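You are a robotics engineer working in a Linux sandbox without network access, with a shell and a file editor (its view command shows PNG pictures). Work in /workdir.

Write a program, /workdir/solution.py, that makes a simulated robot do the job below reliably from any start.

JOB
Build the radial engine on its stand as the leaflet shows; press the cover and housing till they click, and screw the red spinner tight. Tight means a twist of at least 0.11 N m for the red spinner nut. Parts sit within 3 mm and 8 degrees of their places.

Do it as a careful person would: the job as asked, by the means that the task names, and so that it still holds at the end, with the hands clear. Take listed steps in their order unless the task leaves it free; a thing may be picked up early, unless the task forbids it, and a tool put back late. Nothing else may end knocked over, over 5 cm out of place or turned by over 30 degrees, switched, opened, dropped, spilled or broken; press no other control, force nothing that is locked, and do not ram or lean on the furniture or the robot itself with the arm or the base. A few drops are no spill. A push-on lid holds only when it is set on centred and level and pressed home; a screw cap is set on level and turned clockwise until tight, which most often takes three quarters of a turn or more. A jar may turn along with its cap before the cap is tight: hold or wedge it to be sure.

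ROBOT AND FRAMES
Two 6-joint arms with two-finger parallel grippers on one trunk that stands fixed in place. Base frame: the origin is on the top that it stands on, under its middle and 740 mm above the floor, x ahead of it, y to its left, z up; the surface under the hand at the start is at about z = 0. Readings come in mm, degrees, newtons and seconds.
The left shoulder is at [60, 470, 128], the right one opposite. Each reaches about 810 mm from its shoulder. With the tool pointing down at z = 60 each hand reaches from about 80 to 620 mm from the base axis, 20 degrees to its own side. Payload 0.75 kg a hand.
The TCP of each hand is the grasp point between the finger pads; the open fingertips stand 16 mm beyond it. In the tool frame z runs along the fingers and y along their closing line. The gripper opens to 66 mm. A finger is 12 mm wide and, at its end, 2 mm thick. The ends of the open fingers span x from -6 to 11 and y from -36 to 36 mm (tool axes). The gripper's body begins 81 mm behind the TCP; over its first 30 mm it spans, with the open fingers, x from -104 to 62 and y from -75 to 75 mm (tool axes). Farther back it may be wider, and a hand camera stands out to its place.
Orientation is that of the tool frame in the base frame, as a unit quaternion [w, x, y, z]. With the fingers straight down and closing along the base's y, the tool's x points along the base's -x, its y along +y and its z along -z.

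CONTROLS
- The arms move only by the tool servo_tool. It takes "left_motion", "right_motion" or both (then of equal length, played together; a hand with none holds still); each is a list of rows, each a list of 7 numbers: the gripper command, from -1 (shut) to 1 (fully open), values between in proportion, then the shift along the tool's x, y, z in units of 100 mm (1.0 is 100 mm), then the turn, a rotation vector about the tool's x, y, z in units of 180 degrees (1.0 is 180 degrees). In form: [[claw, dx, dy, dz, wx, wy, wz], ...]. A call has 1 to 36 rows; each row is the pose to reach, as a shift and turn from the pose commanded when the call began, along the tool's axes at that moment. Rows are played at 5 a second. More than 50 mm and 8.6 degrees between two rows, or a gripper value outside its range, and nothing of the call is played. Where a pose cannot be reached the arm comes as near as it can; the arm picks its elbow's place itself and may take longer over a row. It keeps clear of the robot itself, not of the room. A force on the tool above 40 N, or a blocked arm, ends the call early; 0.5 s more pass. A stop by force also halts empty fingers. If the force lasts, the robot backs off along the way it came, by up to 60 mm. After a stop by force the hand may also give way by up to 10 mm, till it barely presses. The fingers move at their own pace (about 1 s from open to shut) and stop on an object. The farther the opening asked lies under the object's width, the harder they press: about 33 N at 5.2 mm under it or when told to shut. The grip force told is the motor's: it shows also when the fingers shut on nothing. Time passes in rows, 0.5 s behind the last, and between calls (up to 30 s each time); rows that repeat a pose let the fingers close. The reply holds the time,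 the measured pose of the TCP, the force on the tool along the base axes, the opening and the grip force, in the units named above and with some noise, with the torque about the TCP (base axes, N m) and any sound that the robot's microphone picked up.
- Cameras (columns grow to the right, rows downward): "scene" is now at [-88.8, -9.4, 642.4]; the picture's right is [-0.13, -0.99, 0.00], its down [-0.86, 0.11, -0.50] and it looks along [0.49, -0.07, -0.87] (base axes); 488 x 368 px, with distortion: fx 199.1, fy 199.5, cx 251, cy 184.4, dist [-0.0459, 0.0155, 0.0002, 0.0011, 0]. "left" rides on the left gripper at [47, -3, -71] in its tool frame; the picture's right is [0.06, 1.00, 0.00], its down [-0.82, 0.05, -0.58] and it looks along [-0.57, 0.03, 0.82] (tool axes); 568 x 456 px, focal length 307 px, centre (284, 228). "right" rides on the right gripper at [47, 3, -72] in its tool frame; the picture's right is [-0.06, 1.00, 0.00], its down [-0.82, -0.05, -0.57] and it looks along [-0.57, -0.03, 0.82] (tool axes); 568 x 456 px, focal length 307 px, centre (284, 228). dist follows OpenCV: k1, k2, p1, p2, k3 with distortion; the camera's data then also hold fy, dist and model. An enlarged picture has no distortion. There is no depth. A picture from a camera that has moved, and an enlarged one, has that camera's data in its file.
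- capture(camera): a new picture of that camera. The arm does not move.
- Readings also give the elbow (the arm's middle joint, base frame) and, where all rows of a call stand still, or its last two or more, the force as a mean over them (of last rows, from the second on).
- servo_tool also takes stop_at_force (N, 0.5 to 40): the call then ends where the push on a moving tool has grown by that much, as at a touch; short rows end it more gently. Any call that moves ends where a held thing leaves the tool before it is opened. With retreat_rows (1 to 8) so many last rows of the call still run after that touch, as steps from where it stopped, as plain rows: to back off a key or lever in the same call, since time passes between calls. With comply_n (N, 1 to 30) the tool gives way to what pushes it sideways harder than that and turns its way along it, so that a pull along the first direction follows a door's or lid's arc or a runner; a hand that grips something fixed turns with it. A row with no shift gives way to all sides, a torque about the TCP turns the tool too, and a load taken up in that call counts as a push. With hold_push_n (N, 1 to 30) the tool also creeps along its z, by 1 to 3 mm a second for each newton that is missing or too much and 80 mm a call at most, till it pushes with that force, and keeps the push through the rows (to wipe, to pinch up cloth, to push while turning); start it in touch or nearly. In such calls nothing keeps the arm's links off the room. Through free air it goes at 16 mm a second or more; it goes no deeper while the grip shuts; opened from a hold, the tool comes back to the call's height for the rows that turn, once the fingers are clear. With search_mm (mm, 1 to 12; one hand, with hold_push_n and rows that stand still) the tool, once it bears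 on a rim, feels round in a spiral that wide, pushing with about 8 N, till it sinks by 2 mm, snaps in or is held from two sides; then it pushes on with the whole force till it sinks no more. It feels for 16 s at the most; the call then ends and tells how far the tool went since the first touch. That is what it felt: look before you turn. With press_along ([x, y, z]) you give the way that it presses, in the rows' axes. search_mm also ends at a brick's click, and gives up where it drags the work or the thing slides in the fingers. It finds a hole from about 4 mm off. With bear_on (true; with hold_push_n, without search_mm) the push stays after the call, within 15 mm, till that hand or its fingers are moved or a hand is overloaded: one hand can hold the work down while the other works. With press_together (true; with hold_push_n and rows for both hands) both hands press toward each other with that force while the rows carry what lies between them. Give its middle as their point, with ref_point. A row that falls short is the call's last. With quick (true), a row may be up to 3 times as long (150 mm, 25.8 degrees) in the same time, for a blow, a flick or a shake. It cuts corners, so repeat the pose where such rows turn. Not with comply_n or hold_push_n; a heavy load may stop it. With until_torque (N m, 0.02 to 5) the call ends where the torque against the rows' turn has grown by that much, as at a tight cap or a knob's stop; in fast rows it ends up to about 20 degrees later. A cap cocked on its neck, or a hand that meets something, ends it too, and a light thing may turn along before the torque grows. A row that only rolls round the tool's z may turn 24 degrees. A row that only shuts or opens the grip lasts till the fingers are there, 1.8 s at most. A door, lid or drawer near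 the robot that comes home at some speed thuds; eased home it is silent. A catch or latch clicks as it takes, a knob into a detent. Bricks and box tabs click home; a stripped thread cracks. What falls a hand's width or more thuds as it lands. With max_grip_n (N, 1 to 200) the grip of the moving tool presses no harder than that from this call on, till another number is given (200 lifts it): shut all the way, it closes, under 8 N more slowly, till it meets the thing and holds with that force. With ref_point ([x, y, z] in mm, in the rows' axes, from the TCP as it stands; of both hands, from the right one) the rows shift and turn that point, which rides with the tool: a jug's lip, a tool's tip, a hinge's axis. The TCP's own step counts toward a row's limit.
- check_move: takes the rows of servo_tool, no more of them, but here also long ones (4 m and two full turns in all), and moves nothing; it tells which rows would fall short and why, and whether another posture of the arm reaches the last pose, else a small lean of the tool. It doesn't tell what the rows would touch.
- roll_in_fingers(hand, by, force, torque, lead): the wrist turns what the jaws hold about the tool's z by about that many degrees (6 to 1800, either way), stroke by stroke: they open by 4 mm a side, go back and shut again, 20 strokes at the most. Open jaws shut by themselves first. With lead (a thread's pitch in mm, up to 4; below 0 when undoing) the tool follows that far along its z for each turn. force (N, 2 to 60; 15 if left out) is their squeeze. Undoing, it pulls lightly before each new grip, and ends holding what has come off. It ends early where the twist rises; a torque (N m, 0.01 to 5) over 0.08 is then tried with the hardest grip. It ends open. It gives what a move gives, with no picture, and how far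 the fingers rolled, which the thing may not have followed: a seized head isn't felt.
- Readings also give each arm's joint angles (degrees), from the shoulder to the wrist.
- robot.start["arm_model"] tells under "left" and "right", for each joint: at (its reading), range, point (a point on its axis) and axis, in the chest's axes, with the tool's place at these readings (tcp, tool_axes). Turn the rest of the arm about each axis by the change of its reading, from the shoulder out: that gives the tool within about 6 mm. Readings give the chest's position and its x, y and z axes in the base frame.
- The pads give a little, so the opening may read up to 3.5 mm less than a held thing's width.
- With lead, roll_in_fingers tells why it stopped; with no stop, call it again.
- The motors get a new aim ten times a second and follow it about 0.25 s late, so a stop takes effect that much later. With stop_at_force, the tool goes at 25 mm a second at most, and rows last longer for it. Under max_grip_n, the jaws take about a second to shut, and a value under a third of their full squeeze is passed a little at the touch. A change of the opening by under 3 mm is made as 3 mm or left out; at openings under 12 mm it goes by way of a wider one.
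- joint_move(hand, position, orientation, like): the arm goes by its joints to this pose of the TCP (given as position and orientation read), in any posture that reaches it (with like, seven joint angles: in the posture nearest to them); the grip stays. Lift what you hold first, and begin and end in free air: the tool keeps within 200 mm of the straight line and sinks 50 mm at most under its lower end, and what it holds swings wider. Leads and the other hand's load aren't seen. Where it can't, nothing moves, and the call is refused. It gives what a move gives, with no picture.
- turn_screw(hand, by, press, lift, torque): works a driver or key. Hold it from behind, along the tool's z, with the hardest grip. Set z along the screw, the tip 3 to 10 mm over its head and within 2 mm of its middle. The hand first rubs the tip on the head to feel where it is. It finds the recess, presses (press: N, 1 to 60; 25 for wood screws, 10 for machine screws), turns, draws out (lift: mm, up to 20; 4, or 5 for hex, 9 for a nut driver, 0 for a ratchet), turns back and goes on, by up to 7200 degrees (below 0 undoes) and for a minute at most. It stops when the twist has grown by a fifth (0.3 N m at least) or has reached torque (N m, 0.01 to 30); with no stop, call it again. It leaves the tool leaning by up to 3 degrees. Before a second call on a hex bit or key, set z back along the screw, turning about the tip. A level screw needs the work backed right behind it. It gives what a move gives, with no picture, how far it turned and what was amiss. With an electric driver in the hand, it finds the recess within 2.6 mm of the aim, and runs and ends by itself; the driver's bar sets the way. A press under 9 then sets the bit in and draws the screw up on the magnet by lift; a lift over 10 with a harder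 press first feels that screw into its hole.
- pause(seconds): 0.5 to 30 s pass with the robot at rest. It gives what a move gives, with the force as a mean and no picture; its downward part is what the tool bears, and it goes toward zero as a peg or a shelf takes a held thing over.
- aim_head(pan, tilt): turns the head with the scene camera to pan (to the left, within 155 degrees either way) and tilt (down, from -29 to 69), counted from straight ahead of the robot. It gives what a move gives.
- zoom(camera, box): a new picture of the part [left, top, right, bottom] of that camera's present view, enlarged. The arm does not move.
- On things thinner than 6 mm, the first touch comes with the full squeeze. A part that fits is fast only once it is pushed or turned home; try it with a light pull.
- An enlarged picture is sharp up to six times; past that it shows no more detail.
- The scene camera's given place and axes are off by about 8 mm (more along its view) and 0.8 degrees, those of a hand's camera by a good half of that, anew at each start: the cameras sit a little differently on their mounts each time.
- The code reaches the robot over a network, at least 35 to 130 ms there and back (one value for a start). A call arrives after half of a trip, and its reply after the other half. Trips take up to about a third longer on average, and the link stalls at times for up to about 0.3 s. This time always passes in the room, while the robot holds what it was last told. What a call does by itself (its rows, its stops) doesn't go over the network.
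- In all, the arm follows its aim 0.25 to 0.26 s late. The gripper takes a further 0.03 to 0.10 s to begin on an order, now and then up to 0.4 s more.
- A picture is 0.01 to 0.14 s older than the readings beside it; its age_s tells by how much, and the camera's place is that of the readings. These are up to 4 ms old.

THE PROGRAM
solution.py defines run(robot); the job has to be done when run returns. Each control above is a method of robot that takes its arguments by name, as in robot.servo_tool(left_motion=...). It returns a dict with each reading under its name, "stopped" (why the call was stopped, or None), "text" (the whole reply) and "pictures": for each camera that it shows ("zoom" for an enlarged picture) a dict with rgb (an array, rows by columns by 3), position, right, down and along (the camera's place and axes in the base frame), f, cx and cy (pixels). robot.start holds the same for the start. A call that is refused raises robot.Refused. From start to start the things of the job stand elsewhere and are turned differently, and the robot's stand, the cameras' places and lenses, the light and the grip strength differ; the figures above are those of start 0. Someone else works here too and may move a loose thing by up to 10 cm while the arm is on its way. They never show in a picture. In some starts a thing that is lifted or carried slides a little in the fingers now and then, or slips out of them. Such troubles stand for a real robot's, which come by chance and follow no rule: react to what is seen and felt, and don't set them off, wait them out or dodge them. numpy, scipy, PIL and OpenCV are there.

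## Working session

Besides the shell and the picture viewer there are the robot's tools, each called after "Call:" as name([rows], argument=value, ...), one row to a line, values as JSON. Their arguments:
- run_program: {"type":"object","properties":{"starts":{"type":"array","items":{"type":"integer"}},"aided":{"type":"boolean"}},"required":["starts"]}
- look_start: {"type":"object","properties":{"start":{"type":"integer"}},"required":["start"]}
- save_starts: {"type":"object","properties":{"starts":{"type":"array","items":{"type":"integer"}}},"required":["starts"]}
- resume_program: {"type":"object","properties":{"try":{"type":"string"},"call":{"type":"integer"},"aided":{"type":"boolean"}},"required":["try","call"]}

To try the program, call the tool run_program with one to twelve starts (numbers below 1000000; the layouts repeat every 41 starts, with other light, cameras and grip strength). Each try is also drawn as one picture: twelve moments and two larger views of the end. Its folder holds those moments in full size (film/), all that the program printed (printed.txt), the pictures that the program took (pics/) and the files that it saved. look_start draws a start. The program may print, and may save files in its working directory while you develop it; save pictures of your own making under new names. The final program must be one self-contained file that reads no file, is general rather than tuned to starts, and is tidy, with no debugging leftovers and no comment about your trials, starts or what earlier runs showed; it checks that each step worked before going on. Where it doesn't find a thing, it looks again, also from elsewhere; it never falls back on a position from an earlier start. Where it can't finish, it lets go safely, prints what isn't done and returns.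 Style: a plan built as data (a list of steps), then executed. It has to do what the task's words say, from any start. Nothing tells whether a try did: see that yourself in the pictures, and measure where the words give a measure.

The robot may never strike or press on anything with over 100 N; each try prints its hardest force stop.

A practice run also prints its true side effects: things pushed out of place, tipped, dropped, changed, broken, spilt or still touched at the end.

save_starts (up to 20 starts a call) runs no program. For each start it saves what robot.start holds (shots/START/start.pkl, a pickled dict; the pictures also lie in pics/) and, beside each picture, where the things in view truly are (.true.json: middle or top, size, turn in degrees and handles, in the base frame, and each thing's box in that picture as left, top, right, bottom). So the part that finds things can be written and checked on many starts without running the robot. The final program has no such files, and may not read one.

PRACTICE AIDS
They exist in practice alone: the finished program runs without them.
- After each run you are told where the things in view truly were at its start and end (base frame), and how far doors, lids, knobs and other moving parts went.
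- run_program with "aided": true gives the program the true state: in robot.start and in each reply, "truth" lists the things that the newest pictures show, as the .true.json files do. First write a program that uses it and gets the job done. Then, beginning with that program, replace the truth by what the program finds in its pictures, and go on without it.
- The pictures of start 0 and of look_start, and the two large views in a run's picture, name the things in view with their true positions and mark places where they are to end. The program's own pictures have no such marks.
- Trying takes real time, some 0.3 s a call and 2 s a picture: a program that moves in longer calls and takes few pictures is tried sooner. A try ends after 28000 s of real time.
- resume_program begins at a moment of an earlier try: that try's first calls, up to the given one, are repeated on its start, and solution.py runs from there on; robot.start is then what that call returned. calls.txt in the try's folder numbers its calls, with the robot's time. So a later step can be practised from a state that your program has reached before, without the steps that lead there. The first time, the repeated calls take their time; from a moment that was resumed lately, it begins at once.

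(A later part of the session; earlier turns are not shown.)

```bash
cd /workdir && wc -l src/*.py && cat mk.sh && cat src/h_job.py | sed -n 1,420p
```

```text
   94 src/a_poses.py
   90 src/b_shapes.py
   65 src/c_models.py
  192 src/d_match.py
  222 src/e_arm.py
  107 src/f_parts.py
   84 src/g_survey.py
  564 src/h_job.py
   42 src/y_plan.py
 1460 total
#!/bin/bash
cd /workdir; cat src/[a-y]_*.py dev/common.py "$@" > solution.py
# ---------------------------------------------------------------- the job

AWKWARD = 16    # a cost above which a part is put down somewhere handier first
TIGHT = .115    # N m that the spinner has to take, in three strokes


class Job:
    """What is known of the bench, and the steps of the work."""

    def __init__(self, robot):
        self.robot = robot
        self.arms = [Arm(robot, side) for side in ('left', 'right')]
        self.busy = list(self.arms)
        self.stand = self.scene_mount = self.aimed_at = self.chosen = None
        self.tilts = cycle((56, 52, 60))
        self.loose, self.fitted, self.doubted, self.shunned = [], [], [], []
        self.remodel()

    def remodel(self):
        """Puts the model of the engine together; parts that can turn or rise only hide things."""
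        self.engine = STAND
        for part in self.fitted:
            shape = part.kind.plain.at(part.pose)
            self.engine += shape if part.kind in (CYLINDER, COVER, HOUSING) else shape.blind()
        self.engine_points = self.engine.points()

    def on_engine(self, kind):
        return [part for part in self.fitted if part.kind is kind]

    def free_seats(self, kind):
        return [seat for seat in kind.seats if all(apart(seat, part.pose) > 5 for part in self.on_engine(kind))]

    def missing(self, kind):
        return len(kind.seats) - sum(part.kind is kind for part in self.loose + self.fitted)

    def latched(self):
        return sum(arm.heard['snap'] + arm.heard['click'] - arm.heard['pop'] for arm in self.arms)

    # ------------------------------------------------------------ getting about

    def travel(self, arm, T):
        """Goes to a pose, high enough on the way for the hand and its load to clear everything."""
        self.park(but=arm)
        self.busy = [arm]
        goal, miss = arm.joints_for(T)
        if miss > 14:
            raise Trouble(f'the {arm.side} arm does not reach there')
        postures = np.linspace(arm.q, goal, 16)
        path = arm.tips(postures)
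        reach, drop = (arm.load.kind.radius, arm.load.kind.hold[2] + 3) if arm.load else (0, 0)
        need = np.full(len(path), 95.)
        if self.stand is not None:
            points = apply(self.stand, self.engine_points)
            distance = np.linalg.norm(points[:, :2] - path[:, None, :2, 3], axis=2)
            above = np.select([distance < 55 + reach, distance < 160], [28, -20], -999)
            need = np.maximum(need, (points[:, 2] + above).max(1))
        need = np.max([need, np.r_[need[1:], 0], np.r_[0, need[:-1]]], 0) + drop
        path[:, 2, 3] = np.maximum(path[:, 2, 3], need)
        if not arm.follow([*arm.joints_for(path, postures)[0], postures[-1]]):
            raise Trouble(f'the {arm.side} arm stopped on its way')

    def park(self, but=None):
        for arm in [arm for arm in self.busy if arm is not but]:
            self.busy = [arm]
            arm.relax()
            self.travel(arm, shift(260, 600 * arm.sign, 260) @ turn('z', 180 + 30 * arm.sign) @ DOWN)
            self.busy = []

    def home_in(self, arm, T, tolerance=1.5):
        """Repeats the stroke to a pose, and corrects it, until it ends close enough."""
        for count in range(1, 6):
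            arm.trim += arm.stroke(arm.joints_for(T, arm.q)[0]) * max(1 / count, .5)
            arm.trim = np.clip(arm.trim, SAG - 2, SAG + 2)
            if apart(arm.tips(), T) < tolerance:
                break

    # ------------------------------------------------------------ looking

    def collect(self, picture, cover):
        """Adds the loose parts in a picture to those that are known."""
        cover += (self.engine + LEAFLET).at(inv(picture.camera) @ self.stand)
        for kind in KINDS:
            if self.missing(kind) > 0:
                known = sum((part.seen_from(picture.camera) for part in self.loose), cover)
                self.loose += find_parts(picture, kind, known)[:self.missing(kind)]

    def survey(self):
        """Looks over the bench with the scene camera. The stand, level on the board, shows how that camera sits."""
        self.park()
        picture = panorama(self.robot, next(self.tilts))
        if self.stand is None:
            seen = find_stand(picture)
            self.stand = levelled(picture.camera @ seen, 0)
            self.scene_mount = inv(picture.camera) @ self.stand @ inv(seen)
        picture.camera = picture.camera @ self.scene_mount
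        rough = picture.sweep(self.engine, inv(picture.camera) @ levelled(self.stand, 0), range(-21, 22, 3), 110, blur=5)[1]
        share, seen = match([picture], self.engine, rough, (2, 2, 5, 1, 1, 2), (20, 20, 20, 2, 2, 9))
        if share > FAIR:
            self.stand = levelled(picture.camera @ seen, 0)
        self.loose = []
        self.collect(picture, sum((part.seen_from(picture.camera) for part in self.doubted[-1:]), NOTHING))

    def hunt(self):
        """Looks with the hand cameras for parts that are still missing."""
        spots = [(x, side * y, 0) for x, y in ((120, 60), (-90, 110), (100, 330), (-140, 330)) for side in (1, -1)]
        for spot in [part.middle() for part in self.doubted[-1:]] + list(apply(self.stand, spots)):
            if all(self.missing(kind) <= 0 for kind in KINDS):
                break
            arm = self.arms[int(spot[1] < self.stand[1, 3])]
            self.travel(arm, arm.viewpoint(spot, 250))
            picture = arm.look()[0]
            picture.camera = arm.camera()
            self.collect(picture, arm.own_fingers())
        self.doubted = []

    def calibrate(self, side):
        """Finds out how the hand's camera sits, and how the readings are off, from several views of the stand."""
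        arm = next(arm for arm in self.arms if arm.side == side)
        self.travel(arm, shift(270, 250 * arm.sign, 170) @ turn('z', 180 - 45 * arm.sign) @ DOWN)
        pictures, shape, given = arm.look((apply(arm.tips(), [0, 0, -5]), 32)), fingers(arm.width), inv(arm.mount)
        seen = pictures[0].search(shape, given, (6, 4, 6, .4, .4, .4), blurs=(13, 13, 9, 9, 5, 5, 3, 3))[1]
        arm.rough_mount = arm.mount = inv(refine(pictures, shape, seen, (6, 6, 6, .4, .4, .4), prior=given)[1])
        arm.sightings = []
        for distance, way, slant in ((230, 0, 10), (220, -80, 0), (200, -140, 0), (200, 0, 30), (190, 40, 10), (220, 100, 0)):
            self.travel(arm, arm.viewpoint(apply(self.stand, [0, 0, 55]), distance, way * arm.sign, slant))
            pictures, cover = arm.look(), arm.own_fingers()
            seen = pictures[0].slide(STAND, inv(arm.camera()) @ self.stand, 70, cover, 5)[1]
            share, seen = match(pictures, STAND, seen, (3, 3, 6, 3, 3, 4), (20, 20, 20, 9, 9, 9), cover)
            if share > FAIR:
                arm.calibrate(seen, self.stand)
        if len(arm.sightings) < 4:
            raise Trouble(f'the {side} hand does not see the stand')

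    def sight(self, arm, pictures, kind, T, spread, enough=FAIR):
        """Where a part is that is thought to be near T, or None."""
        cover = arm.own_fingers() + self.engine.at(inv(arm.camera()) @ self.stand)
        share, seen = match(pictures, kind.shape, inv(arm.camera()) @ T, spread, (9, 9, 9, 5, 5, 9), cover)
        return arm.camera() @ seen if share > enough else None

    def locate(self, arm, part):
        """Takes a close look at a loose part."""
        kind = part.kind
        angles = {1: (-7, 0, 7, 173, 180, 187), 2: (-6, -3, 0, 3, 6), 4: range(0, 90, 6)}.get(kind.ways, (-8, 0, 8))
        for way in (None, 50):
            if way is not None:
                self.travel(arm, arm.viewpoint(part.middle(), 160, way))
            pictures, given = arm.look((part.middle(), min(kind.radius, 50) + 20)), inv(arm.camera()) @ part.pose
            rough = arm.camera() @ pictures[0].sweep(kind.shape, given, angles, 42, arm.own_fingers())[1]
            found = self.sight(arm, pictures, kind, rough, (2, 2, 3, *kind.rock, 7))
            if found is not None:
                part.pose = found
                return
        self.doubted.append(part)
        raise Trouble(f'the {kind.name} is not where it was')

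    def see_load(self, arm, pictures):
        """Brings the pose of the part in the fingers up to date."""
        kind = arm.load.kind
        if not arm.holding():
            raise Trouble(f'the {kind.name} is not in the fingers')
        found = self.sight(arm, pictures, kind, arm.carried(), (2, 1.5, 2, 3, 5, 4), POOR)
        if found is None:
            raise Trouble(f'the {kind.name} is not held properly')
        arm.load.pose = inv(arm.tips()) @ found

    def see_engine(self, arm, pictures, *others):
        """Brings the pose of the stand up to date, as this arm sees it; other parts may be in the way."""
        cover = arm.own_fingers() + sum((part.seen_from(arm.camera()) for part in others), NOTHING)
        given, spread, give = inv(arm.camera()) @ levelled(self.stand, 0), (2, 2, 2, .7, .7, 1), (5, 5, 3, .5, .5, 3)
        share, seen = match(pictures, self.engine, given, spread, give, cover, tries=3)
        if share < FAIR:
            given = inv(arm.camera()) @ levelled(arm.camera() @ pictures[0].sweep(
                self.engine, given, range(-12, 13, 3), 70, cover, 5)[1], 0)
            share, seen = max((share, seen), match(pictures, self.engine, given, spread, give, cover), key=first)
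        if share < POOR:
            raise Trouble('the stand cannot be made out')
        self.stand = arm.camera() @ seen

    def see_both(self, arm, seat):
        """Looks at the load and at the engine under it. Fitted parts have play, so its mate has the last word."""
        kind = arm.load.kind
        pictures = arm.look((apply(arm.carried(), np.add(kind.key, [0, 0, 4])), 28 if kind.radius < 35 else 60))
        self.see_load(arm, pictures)
        self.see_engine(arm, pictures, Part(kind, arm.carried()))
        if kind.mate:
            mate, given, give = Shape(self.engine.tris, kind.mate.edges), inv(arm.camera()) @ self.stand, (2, 2, 2, .5, .5, 3)
            cover = arm.own_fingers() + arm.load.seen_from(arm.mount)
            near = refine(pictures, mate, given, give, cover)
            far = match(pictures, mate, given, (1, 1, 1, .4, .4, 1), give, cover, tries=2)
            self.stand = arm.camera() @ (far if far[0] > near[0] + .05 else near)[1]

    def see_seat(self, arm, kind, seat):
        """The pose of a part that is in its place or near it, in the stand's frame, or None."""
        pictures = arm.look((apply(self.stand @ seat, kind.middle), min(kind.radius, 50) + 15))
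        self.see_engine(arm, pictures, Part(kind, self.stand @ seat))
        found = self.sight(arm, pictures, kind, self.stand @ seat, (1, 1, 2, 2, 2, 3))
        return None if found is None else inv(self.stand) @ found

    def see_propeller(self, arm):
        """By how much the propeller on the engine is turned out of its place."""
        pictures, part = arm.look(), self.on_engine(PROPELLER)[0]
        self.fitted.remove(part)
        self.remodel()
        try:
            self.see_engine(arm, pictures, Part(PROPELLER, self.stand @ part.pose))
            rough = pictures[0].sweep(PROPELLER.shape, inv(arm.camera()) @ self.stand @ part.pose,
                                      range(0, 180, 2), 3, arm.own_fingers())[1]
            found = self.sight(arm, pictures, PROPELLER, arm.camera() @ rough, (1, 1, 1, 1, 1, 2))
            if found is None:
                raise Trouble('the propeller cannot be made out')
            part.pose = up(part.pose[2, 3]) @ turn('z', heading(inv(self.stand) @ found))
        finally:
            self.fitted.append(part)
            self.remodel()
        return (heading(inv(PROPELLER.seats[0]) @ part.pose) + 90) % 180 - 90

    # ------------------------------------------------------------ choosing

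    def obstacles(self, but=None):
        return np.concatenate([apply(self.stand, self.engine_points), apply(self.stand, BACKDROP)]
                              + [part.points() for part in self.loose if part is not but])

    def pick_costs(self, arm, kind, wanted, obstacles):
        """How awkward it is to take a part, or to put it down, with the fingertips at these poses."""
        at = off_the_board(wanted, kind.width + 12)
        return (arm.strain(at) + arm.strain(up(50) @ at) + np.linalg.norm((at - wanted)[:, :3, 3], axis=1) ** 2 / 4
                + shortfall(clearance(at, obstacles, kind.width, kind.width + 10), 5) + (lean(at @ DOWN) / 25) ** 2)

    def seat_costs(self, arm, kind, at, points=None):
        """How awkward it is to fit a part with the fingertips at these poses."""
        points = self.engine_points if points is None else points
        room = clearance(at, apply(self.stand, points), kind.width, kind.width + 3)
        outside = np.linalg.norm((at @ arm.mount - self.stand)[:, :2, 3], axis=1)
        return (arm.strain(at) + arm.strain(up(kind.depth + 18) @ at) / 2 + shortfall(room, 2.5)
                + (lean(at @ DOWN) / max(*kind.tilts, 1.3)) ** 2 + np.minimum(outside / 80, 1.3) ** 4)

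    def costs(self, kind, parts, seats):
        """The costs of picking (by part, arm and grasp) and of fitting (by place, arm and grasp)."""
        picks = [[self.pick_costs(arm, kind, part.grasps(), self.obstacles(but=part)) for arm in self.arms] for part in parts]
        places = [[self.seat_costs(arm, kind, self.stand @ seat @ kind.grasps).reshape(kind.ways, -1).min(0)
                   for arm in self.arms] for seat in seats]
        return np.array(picks), np.tile(places, kind.ways)

    def choose(self, kind, parts, seats, kept=None):
        """The part to take next, its place, and the arm and grasp for it."""
        picks, places = self.costs(kind, parts, seats)
        costs = picks[:, None] + np.minimum(places, AWKWARD + np.minimum(places, 50) / 25)
        for a, g in [way for other, way in self.shunned if other is kind]:
            costs[..., a, :] += 1
            costs[..., a, g] += 3
        if kept:
            costs[..., kept[0], kept[1]] -= 2
        best = costs.min((2, 3))
        i, j = min(zip(*linear_sum_assignment(np.minimum(best, 30))), key=lambda pair: best[pair])
        way = np.unravel_index(costs[i, j].argmin(), costs[i, j].shape)
        if picks[i][way] > 100:
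            raise Trouble(f'no hand gets at the {kind.name}')
        return parts[i], seats[j], way

    def parking_place(self, arm):
        """A free place on the board where this arm can put its load down, and from where it is easy to fit."""
        kind, obstacles, found = arm.load.kind, self.obstacles(), []
        spins = np.array([turn('z', a) for a in range(0, 360, 20)])
        for x, y in [(x, y) for y in (90, -90, 140, -140, 190, -190, 0, 240, -240, 300, -300) for x in (-130, -70, -10, 50)]:
            poses = levelled(self.stand, BOARD) @ shift(x, y, 0) @ spins
            costs = self.pick_costs(arm, kind, poses @ inv(arm.load.pose), obstacles)
            for k in np.argsort(costs)[:2 if kind.ways < 4 else 1]:
                gap = cKDTree(obstacles[:, :2]).query(apply(poses[k], kind.points)[:, :2])[0].min()
                if gap > 12 and costs[k] < 50:
                    picks, places = self.costs(kind, [Part(kind, poses[k])], self.free_seats(kind))
                    found.append((costs[k] + 2 * (picks + places).min() + 100 / gap, poses[k]))
            if found and min(found, key=first)[0] < AWKWARD:
                break
        if not found:
            raise Trouble(f'there is no place to put the {kind.name} down')
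        return min(found, key=first)[1]

    # ------------------------------------------------------------ handling

    def pick(self, kind):
        """Takes a loose part and lifts it; gives the arm, and the place that it is meant for."""
        parts = [part for part in self.loose if part.kind is kind]
        if not parts:
            raise Trouble(f'no loose {kind.name} is in sight')
        part, seat, way = self.choose(kind, parts, self.free_seats(kind))
        for _ in range(3):
            arm, grasp, kept = self.arms[way[0]], part.grasps()[way[1]], way
            room = clearance(grasp, self.obstacles(but=part), kind.width, kind.width)
            arm.opening = kind.width + np.clip(2 * room - 8, 8, 18)
            self.travel(arm, up(50) @ grasp)
            self.locate(arm, part)
            way = self.choose(kind, [part], [seat], kept)[2]
            if way == kept and np.abs(untwist(inv(grasp) @ part.grasps()[way[1]])).max() < 9:
                break
        self.chosen = kind, kept
        at = off_the_board(part.grasps()[kept[1]], arm.opening)
        self.home_in(arm, up(max(kind.height - kind.hold[2], 12) + 4) @ at)
        arm.step(at)
        x, y, z = (inv(arm.tips()) @ at)[:3, 3]
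        if max(np.hypot(x, y), z) > 5:
            raise Trouble(f'the fingers do not get round the {kind.name}')
        arm.load = Part(kind, inv(arm.tips()) @ part.pose)
        self.loose.remove(part)
        arm.grip(0)
        arm.rise(12)
        arm.step(up(55) @ at)
        self.see_load(arm, arm.look((apply(arm.carried(), kind.middle), min(kind.radius, 50) + 8)))
        return arm, seat

    def let_go(self, arm):
        """Opens the fingers a little and draws them up out of the way."""
        arm.relax()
        arm.grip(max(arm.opening, arm.width + 10))
        arm.load = None
        for _ in range(2):
            arm.rise(22)

    def put_down(self, arm):
        """Sets the load on the board, which rights it if it has turned far in the fingers."""
        held = arm.load.pose
        righting = max(lean(DOWN @ held) - 32, 0) * unit(np.cross(held[:3, 2], [0, 0, -1]))
        arm.load.pose = twist(np.r_[0, 0, 0, righting]) @ held
        place, kind = self.parking_place(arm), arm.load.kind
        at = place @ inv(arm.load.pose)
        self.travel(arm, up(35) @ at)
        self.home_in(arm, up(8) @ at, 2)
        arm.sink(arm.carried()[2, 3] - BOARD + 1.5)
        self.loose.append(Part(kind, levelled(arm.carried(), BOARD)))
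        self.let_go(arm)

    def line_up(self, arm, goal):
        """Stops the fingertips just above a pose, so that sinking brings the load onto the mouth of its place."""
        kind, mouth, aside = arm.load.kind, goal @ arm.load.pose, np.zeros(3)
        for count in range(12):
            missing = arm.stroke(arm.swung(arm.joints_for(shift(*aside) @ goal, arm.q)[0], goal[2, 3] + 4))
            landing = arm.tips(arm.swung(arm.q, goal[2, 3])) @ arm.load.pose
            off = (apply(landing, kind.key) - apply(mouth, kind.key)) * [1, 1, 0]
            if np.linalg.norm(off) < kind.slack * (1 + count / 10):
                break
            if count:
                aside -= .5 * off
            else:
                arm.trim += .7 * missing

    def off_seat(self, arm, seat):
        """How far the load is from its place, sideways and upward."""
        key = arm.load.kind.key
        x, y, z = apply(inv(self.stand @ seat) @ arm.carried(), key) - key
        return np.hypot(x, y), z

    def slides_home(self, arm, seat):
        """Follows the load down into its place, if it has slipped in; tells whether it got there."""
        kind = arm.load.kind
        if self.off_seat(arm, seat)[1] > kind.depth - min(2.2, .2 * kind.depth):
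            return False
        for beyond, left in ((1.5, 0), (3.5, .4), (6, .6)):
            arm.step(up(kind.proud - beyond) @ self.stand @ seat @ inv(arm.load.pose))
            self.see_both(arm, seat)
            aside, above = self.off_seat(arm, seat)
            caught = above > kind.proud + .75 * (kind.depth - kind.proud)
            if caught or aside > 2.2 or lean(inv(self.stand) @ arm.carried()) > 8:
                return False
            if above < kind.proud + max(1.6, left * (kind.depth - kind.proud)):
                return True
        return False

    def takes_thread(self, arm, seat):
        """Turns the spinner on the stud; tells whether that drew it down."""
        arm.push(5)
        before = arm.tips()[2, 3]
        arm.roll(arm.room_to_roll(), 10, hold_push_n=5, until_torque=.2)
        drawn = before - arm.tips()[2, 3]
        arm.relax()
        self.see_both(arm, seat)
        aside, above = self.off_seat(arm, seat)
        return aside < 1.5 and (drawn > .6 or above < 5.2)

    def insert(self, arm, seat, limit):
        """Lowers the load onto the mouth of its place, again and again, until it goes in."""
        kind = arm.load.kind
        goes_in = self.takes_thread if kind is SPINNER else self.slides_home

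        def over_seat(height, aside=(0, 0)):
            if self.seat_costs(arm, kind, (self.stand @ seat @ inv(arm.load.pose))[None])[0] > limit:
                raise Trouble(f'the {kind.name} has turned in the fingers')
            return self.stand @ seat @ shift(*aside, kind.depth + height) @ inv(arm.load.pose)

        for attempt in range(10):
            if kind is SPINNER:
                seats = self.stand @ seat @ kind.turns
                wound = arm.spin * arm.joints_for(seats @ inv(arm.load.pose))[0][:, 5]
                seat = seat @ kind.turns[np.abs(wound + 145).argmin()]
            if attempt == 0 or kind is SPINNER:
                self.travel(arm, over_seat(25))
            self.home_in(arm, over_seat(10))
            self.see_both(arm, seat)
            spiral = turn('z', 137 * attempt)[:2, 0] * .9 * kind.slack * np.sqrt(max(attempt - 1, 0))
            self.line_up(arm, over_seat(0, spiral))
            arm.sink(self.off_seat(arm, seat)[1] - kind.depth + 4)
            if goes_in(arm, seat):
                return seat
            arm.rise(kind.depth + 6 - self.off_seat(arm, seat)[1])
        raise Trouble(f'the {kind.name} does not find its way in')

    # ------------------------------------------------------------ the steps

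    def fit(self, kind, count):
        """Sees to it that so many parts of a kind are in their places."""
        for patience in (1, 1.3, 1.7, 2.2):
            if len(self.on_engine(kind)) >= count:
                return
            arm, seat = self.pick(kind)
            seats = np.array([other @ spin for other in self.free_seats(kind) for spin in kind.turns])
            costs = self.seat_costs(arm, kind, self.stand @ seats @ inv(arm.load.pose))
            costs -= 4 * (np.linalg.norm((seats - seat)[:, :3, 3], axis=1) < 1)
            if costs.min() > patience * AWKWARD:
                self.put_down(arm)
                continue
            self.aimed_at = Part(kind, seats[costs.argmin()])
            seat = self.insert(arm, self.aimed_at.pose, (patience + .6) * AWKWARD)
```

```bash
cd /workdir && sed -n 420,570p src/h_job.py && cat src/y_plan.py
```

```text
            seat = self.insert(arm, self.aimed_at.pose, (patience + .6) * AWKWARD)
            self.let_go(arm)
            if not self.check(arm, kind, seat):
                raise Trouble(f'the {kind.name} has not stayed in its place')
        if len(self.on_engine(kind)) < count:
            raise Trouble(f'the {kind.name} is not in its place')

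    def check(self, arm, kind, seat):
        """Tells whether a part is in its place or near it, and notes it as fitted or as loose."""
        self.aimed_at = self.chosen = None
        for way in (None, 0, 70):
            if way is not None:
                self.travel(arm, arm.viewpoint(apply(self.stand @ seat, kind.middle), 170, way, 10))
            found = self.see_seat(arm, kind, seat)
            if found is not None:
                off = inv(seat) @ found
                proud = kind.depth if kind is SPINNER else kind.proud
                if np.hypot(*off[:2, 3]) < 2.5 and off[2, 3] < proud + 2.8 and lean(off) < 7:
                    self.fitted.append(Part(kind, seat))
                    self.remodel()
                    return True
        if found is not None:
            self.loose.append(Part(kind, self.stand @ found))
        return found is not None

    def reach_round(self, part, grasps, opening):
        """Brings open fingers down round a part of the engine, in the handiest of these ways; gives the arm."""
        others = sum((p.kind.plain.at(p.pose) for p in self.fitted if p is not part), STAND).points()
        costs = np.array([self.seat_costs(arm, part.kind, self.stand @ part.pose @ grasps, others) for arm in self.arms])
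        a, g = np.unravel_index((costs - [[arm in self.busy] for arm in self.arms]).argmin(), costs.shape)
        arm, top = self.arms[a], self.engine_points[:, 2].max()
        arm.opening = opening
        self.travel(arm, levelled(self.stand, top + 30 - (part.pose @ grasps[g])[2, 3]) @ part.pose @ grasps[g])
        self.see_engine(arm, arm.look())
        self.home_in(arm, up(12) @ self.stand @ part.pose @ grasps[g])
        arm.step(self.stand @ part.pose @ grasps[g])
        return arm

    def press(self, kind):
        """Presses on a part with both fingertips, a little harder each time, until every catch so far has clicked."""
        catches = sum(part.kind.proud > 0 for part in self.fitted)
        if self.latched() < catches:
            arm = self.reach_round(self.on_engine(kind)[0], kind.grasps, kind.width + 12)
            for force in (10, 16, 22, 27, 30, 30):
                arm.push(force)
                if self.latched() >= catches:
                    break
            self.let_go(arm)
        if self.latched() < catches:
            raise Trouble(f'the {kind.name} has not clicked')

    def regrip(self, arm, height):
        """Winds the open hand back and takes the spinner anew; gives the friction in the wrist."""
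        seat, frictions = self.on_engine(SPINNER)[0].pose, []
        arm.grip(SPINNER.width + 20)
        for part in (3, 2, 1):
            arm.roll(arm.room_to_roll(-1) / part, 22)
            frictions.append(abs(arm.torque))
        at = self.stand @ seat @ up(height) @ SPINNER.grasps[0]
        at = at @ inv(TIPS) @ turn('z', heading(inv(at) @ arm.tips())) @ TIPS
        if apart(arm.tips(), at) > 1.6:
            self.home_in(arm, at)
        arm.grip(0)
        if not arm.holding(SPINNER):
            raise Trouble('the fingers have missed the spinner')
        return frictions

    def spinner_height(self, arm, guess):
        """How far the spinner still is above its place."""
        part = self.on_engine(SPINNER)[0]
        self.fitted.remove(part)
        self.remodel()
        try:
            found = self.see_seat(arm, SPINNER, part.pose @ up(guess))
        finally:
            self.fitted.append(part)
            self.remodel()
        if found is None:
            raise Trouble('the spinner cannot be made out')
        return found[2, 3] - part.pose[2, 3]

    def screw(self):
        """Runs the spinner down and turns it tight; a push all the while keeps the catches shut."""
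        arm = self.reach_round(self.on_engine(SPINNER)[0], up(4) @ SPINNER.grasps, SPINNER.width + 20)
        height, frictions, twists = self.spinner_height(arm, 4), [], []
        for _ in range(8):
            if height < .45:
                break
            frictions += self.regrip(arm, height)
            arm.roll(min(arm.room_to_roll(), height * 290), 12, hold_push_n=5, until_torque=.13)
            arm.relax()
            arm.grip(SPINNER.width + 20)
            height = self.spinner_height(arm, max(height - 1.1, 0))
        for _ in range(4):
            frictions += self.regrip(arm, 1)
            arm.push(9)
            start = arm.tips()[2, 3]
            while arm.room_to_roll() > 25 and arm.tips()[2, 3] > start - 3:
                free = arm.roll(25, 3.2, hold_push_n=9, until_torque=.3)
                twists.append(abs(arm.torque) - np.median(frictions) if free else .3)
                if np.clip(np.array(twists) // TIGHT, 0, 2).sum() >= 3:
                    print(f'The spinner took {sorted(twists)[-2]:.2f} N m.')
                    return self.let_go(arm)
            arm.relax()
        raise Trouble('the spinner does not get tight')

    def square_propeller(self):
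        """Turns the propeller back into its place, if it has turned along with the spinner."""
        seat = PROPELLER.seats[0]
        blades = np.array([turn('z', side) @ shift(72, 0, -3) @ turn('z', way) @ turn('y', tilt) @ DOWN
                           for side in (0, 180) for way in (0, 180) for tilt in (-15, 0, 15)])
        for count in range(5):
            arm = (self.busy or self.arms)[0]
            self.travel(arm, arm.viewpoint(apply(self.stand, seat[:3, 3]), 210, 0, 5))
            angle = self.see_propeller(arm)
            if abs(angle) < 3.5 + count / 2:
                return
            if count < 4:
                step = np.clip(angle, -45, 45) + np.sign(angle) * (4 + count / 2)
                arm = self.reach_round(self.on_engine(PROPELLER)[0], blades, 46)
                start = inv(self.stand) @ arm.tips()
                arc = self.stand @ np.array([turn('z', a) @ start for a in np.linspace(0, -step, 6)[1:]])
                arm.follow(arm.joints_for(arc, np.tile(arm.q, (5, 1)))[0], pace=10)
                arm.grip(26)
                self.let_go(arm)
        raise Trouble('the propeller does not stay in its place')

    def recover(self):
        """Frees the hands after a step has gone wrong, and looks afresh."""
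        self.shunned += [self.chosen] if self.chosen else []
        self.chosen = None
        for arm in list(self.busy):
            arm.relax()
            if arm.load and arm.holding():
                arm.rise(30)
                self.put_down(arm)
            else:
                self.let_go(arm)
        self.survey()
        if self.aimed_at and self.missing(self.aimed_at.kind) > 0:
            self.check(self.arms[0], self.aimed_at.kind, self.aimed_at.pose)
        if all(arm.sightings for arm in self.arms):
            self.hunt()


# ---------------------------------------------------------------- the plan

PLAN = [
    ('find the stand and the parts', Job.survey),
    ('calibrate the right arm', Job.calibrate, 'right'),
    ('calibrate the left arm', Job.calibrate, 'left'),
    ('look for hidden parts', Job.hunt),
    *[(f'fit cylinder {n}', Job.fit, CYLINDER, n) for n in range(1, 8)],
    ('set the cover on', Job.fit, COVER, 1),
    ('press the cover till it clicks', Job.press, COVER),
    *[(f'fit gear {n}', Job.fit, GEAR, n) for n in range(1, 5)],
    ('set the housing on', Job.fit, HOUSING, 1),
    ('press the housing till it clicks', Job.press, HOUSING),
    ('put the propeller on', Job.fit, PROPELLER, 1),
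    ('start the spinner on its thread', Job.fit, SPINNER, 1),
    ('screw the spinner tight', Job.screw),
    ('make sure that both catches still hold', Job.press, HOUSING),
    ('set the propeller straight', Job.square_propeller),
    ('take the hands away', Job.park),
]


def succeeds(job, action, *arguments):
    try:
        action(job, *arguments)
    except (Trouble, job.robot.Refused) as trouble:
        print(f'Trouble: {trouble}.')
        return False
    return True


def run(robot):
    job = Job(robot)
    for k, (_, *step) in enumerate(PLAN):
        for _ in range(6):
            if succeeds(job, *step):
                break
            succeeds(job, Job.recover)
        else:
            print('Not done:', '; '.join(name for name, *_ in PLAN[k:]))
            return
    print('The engine is built.')
```

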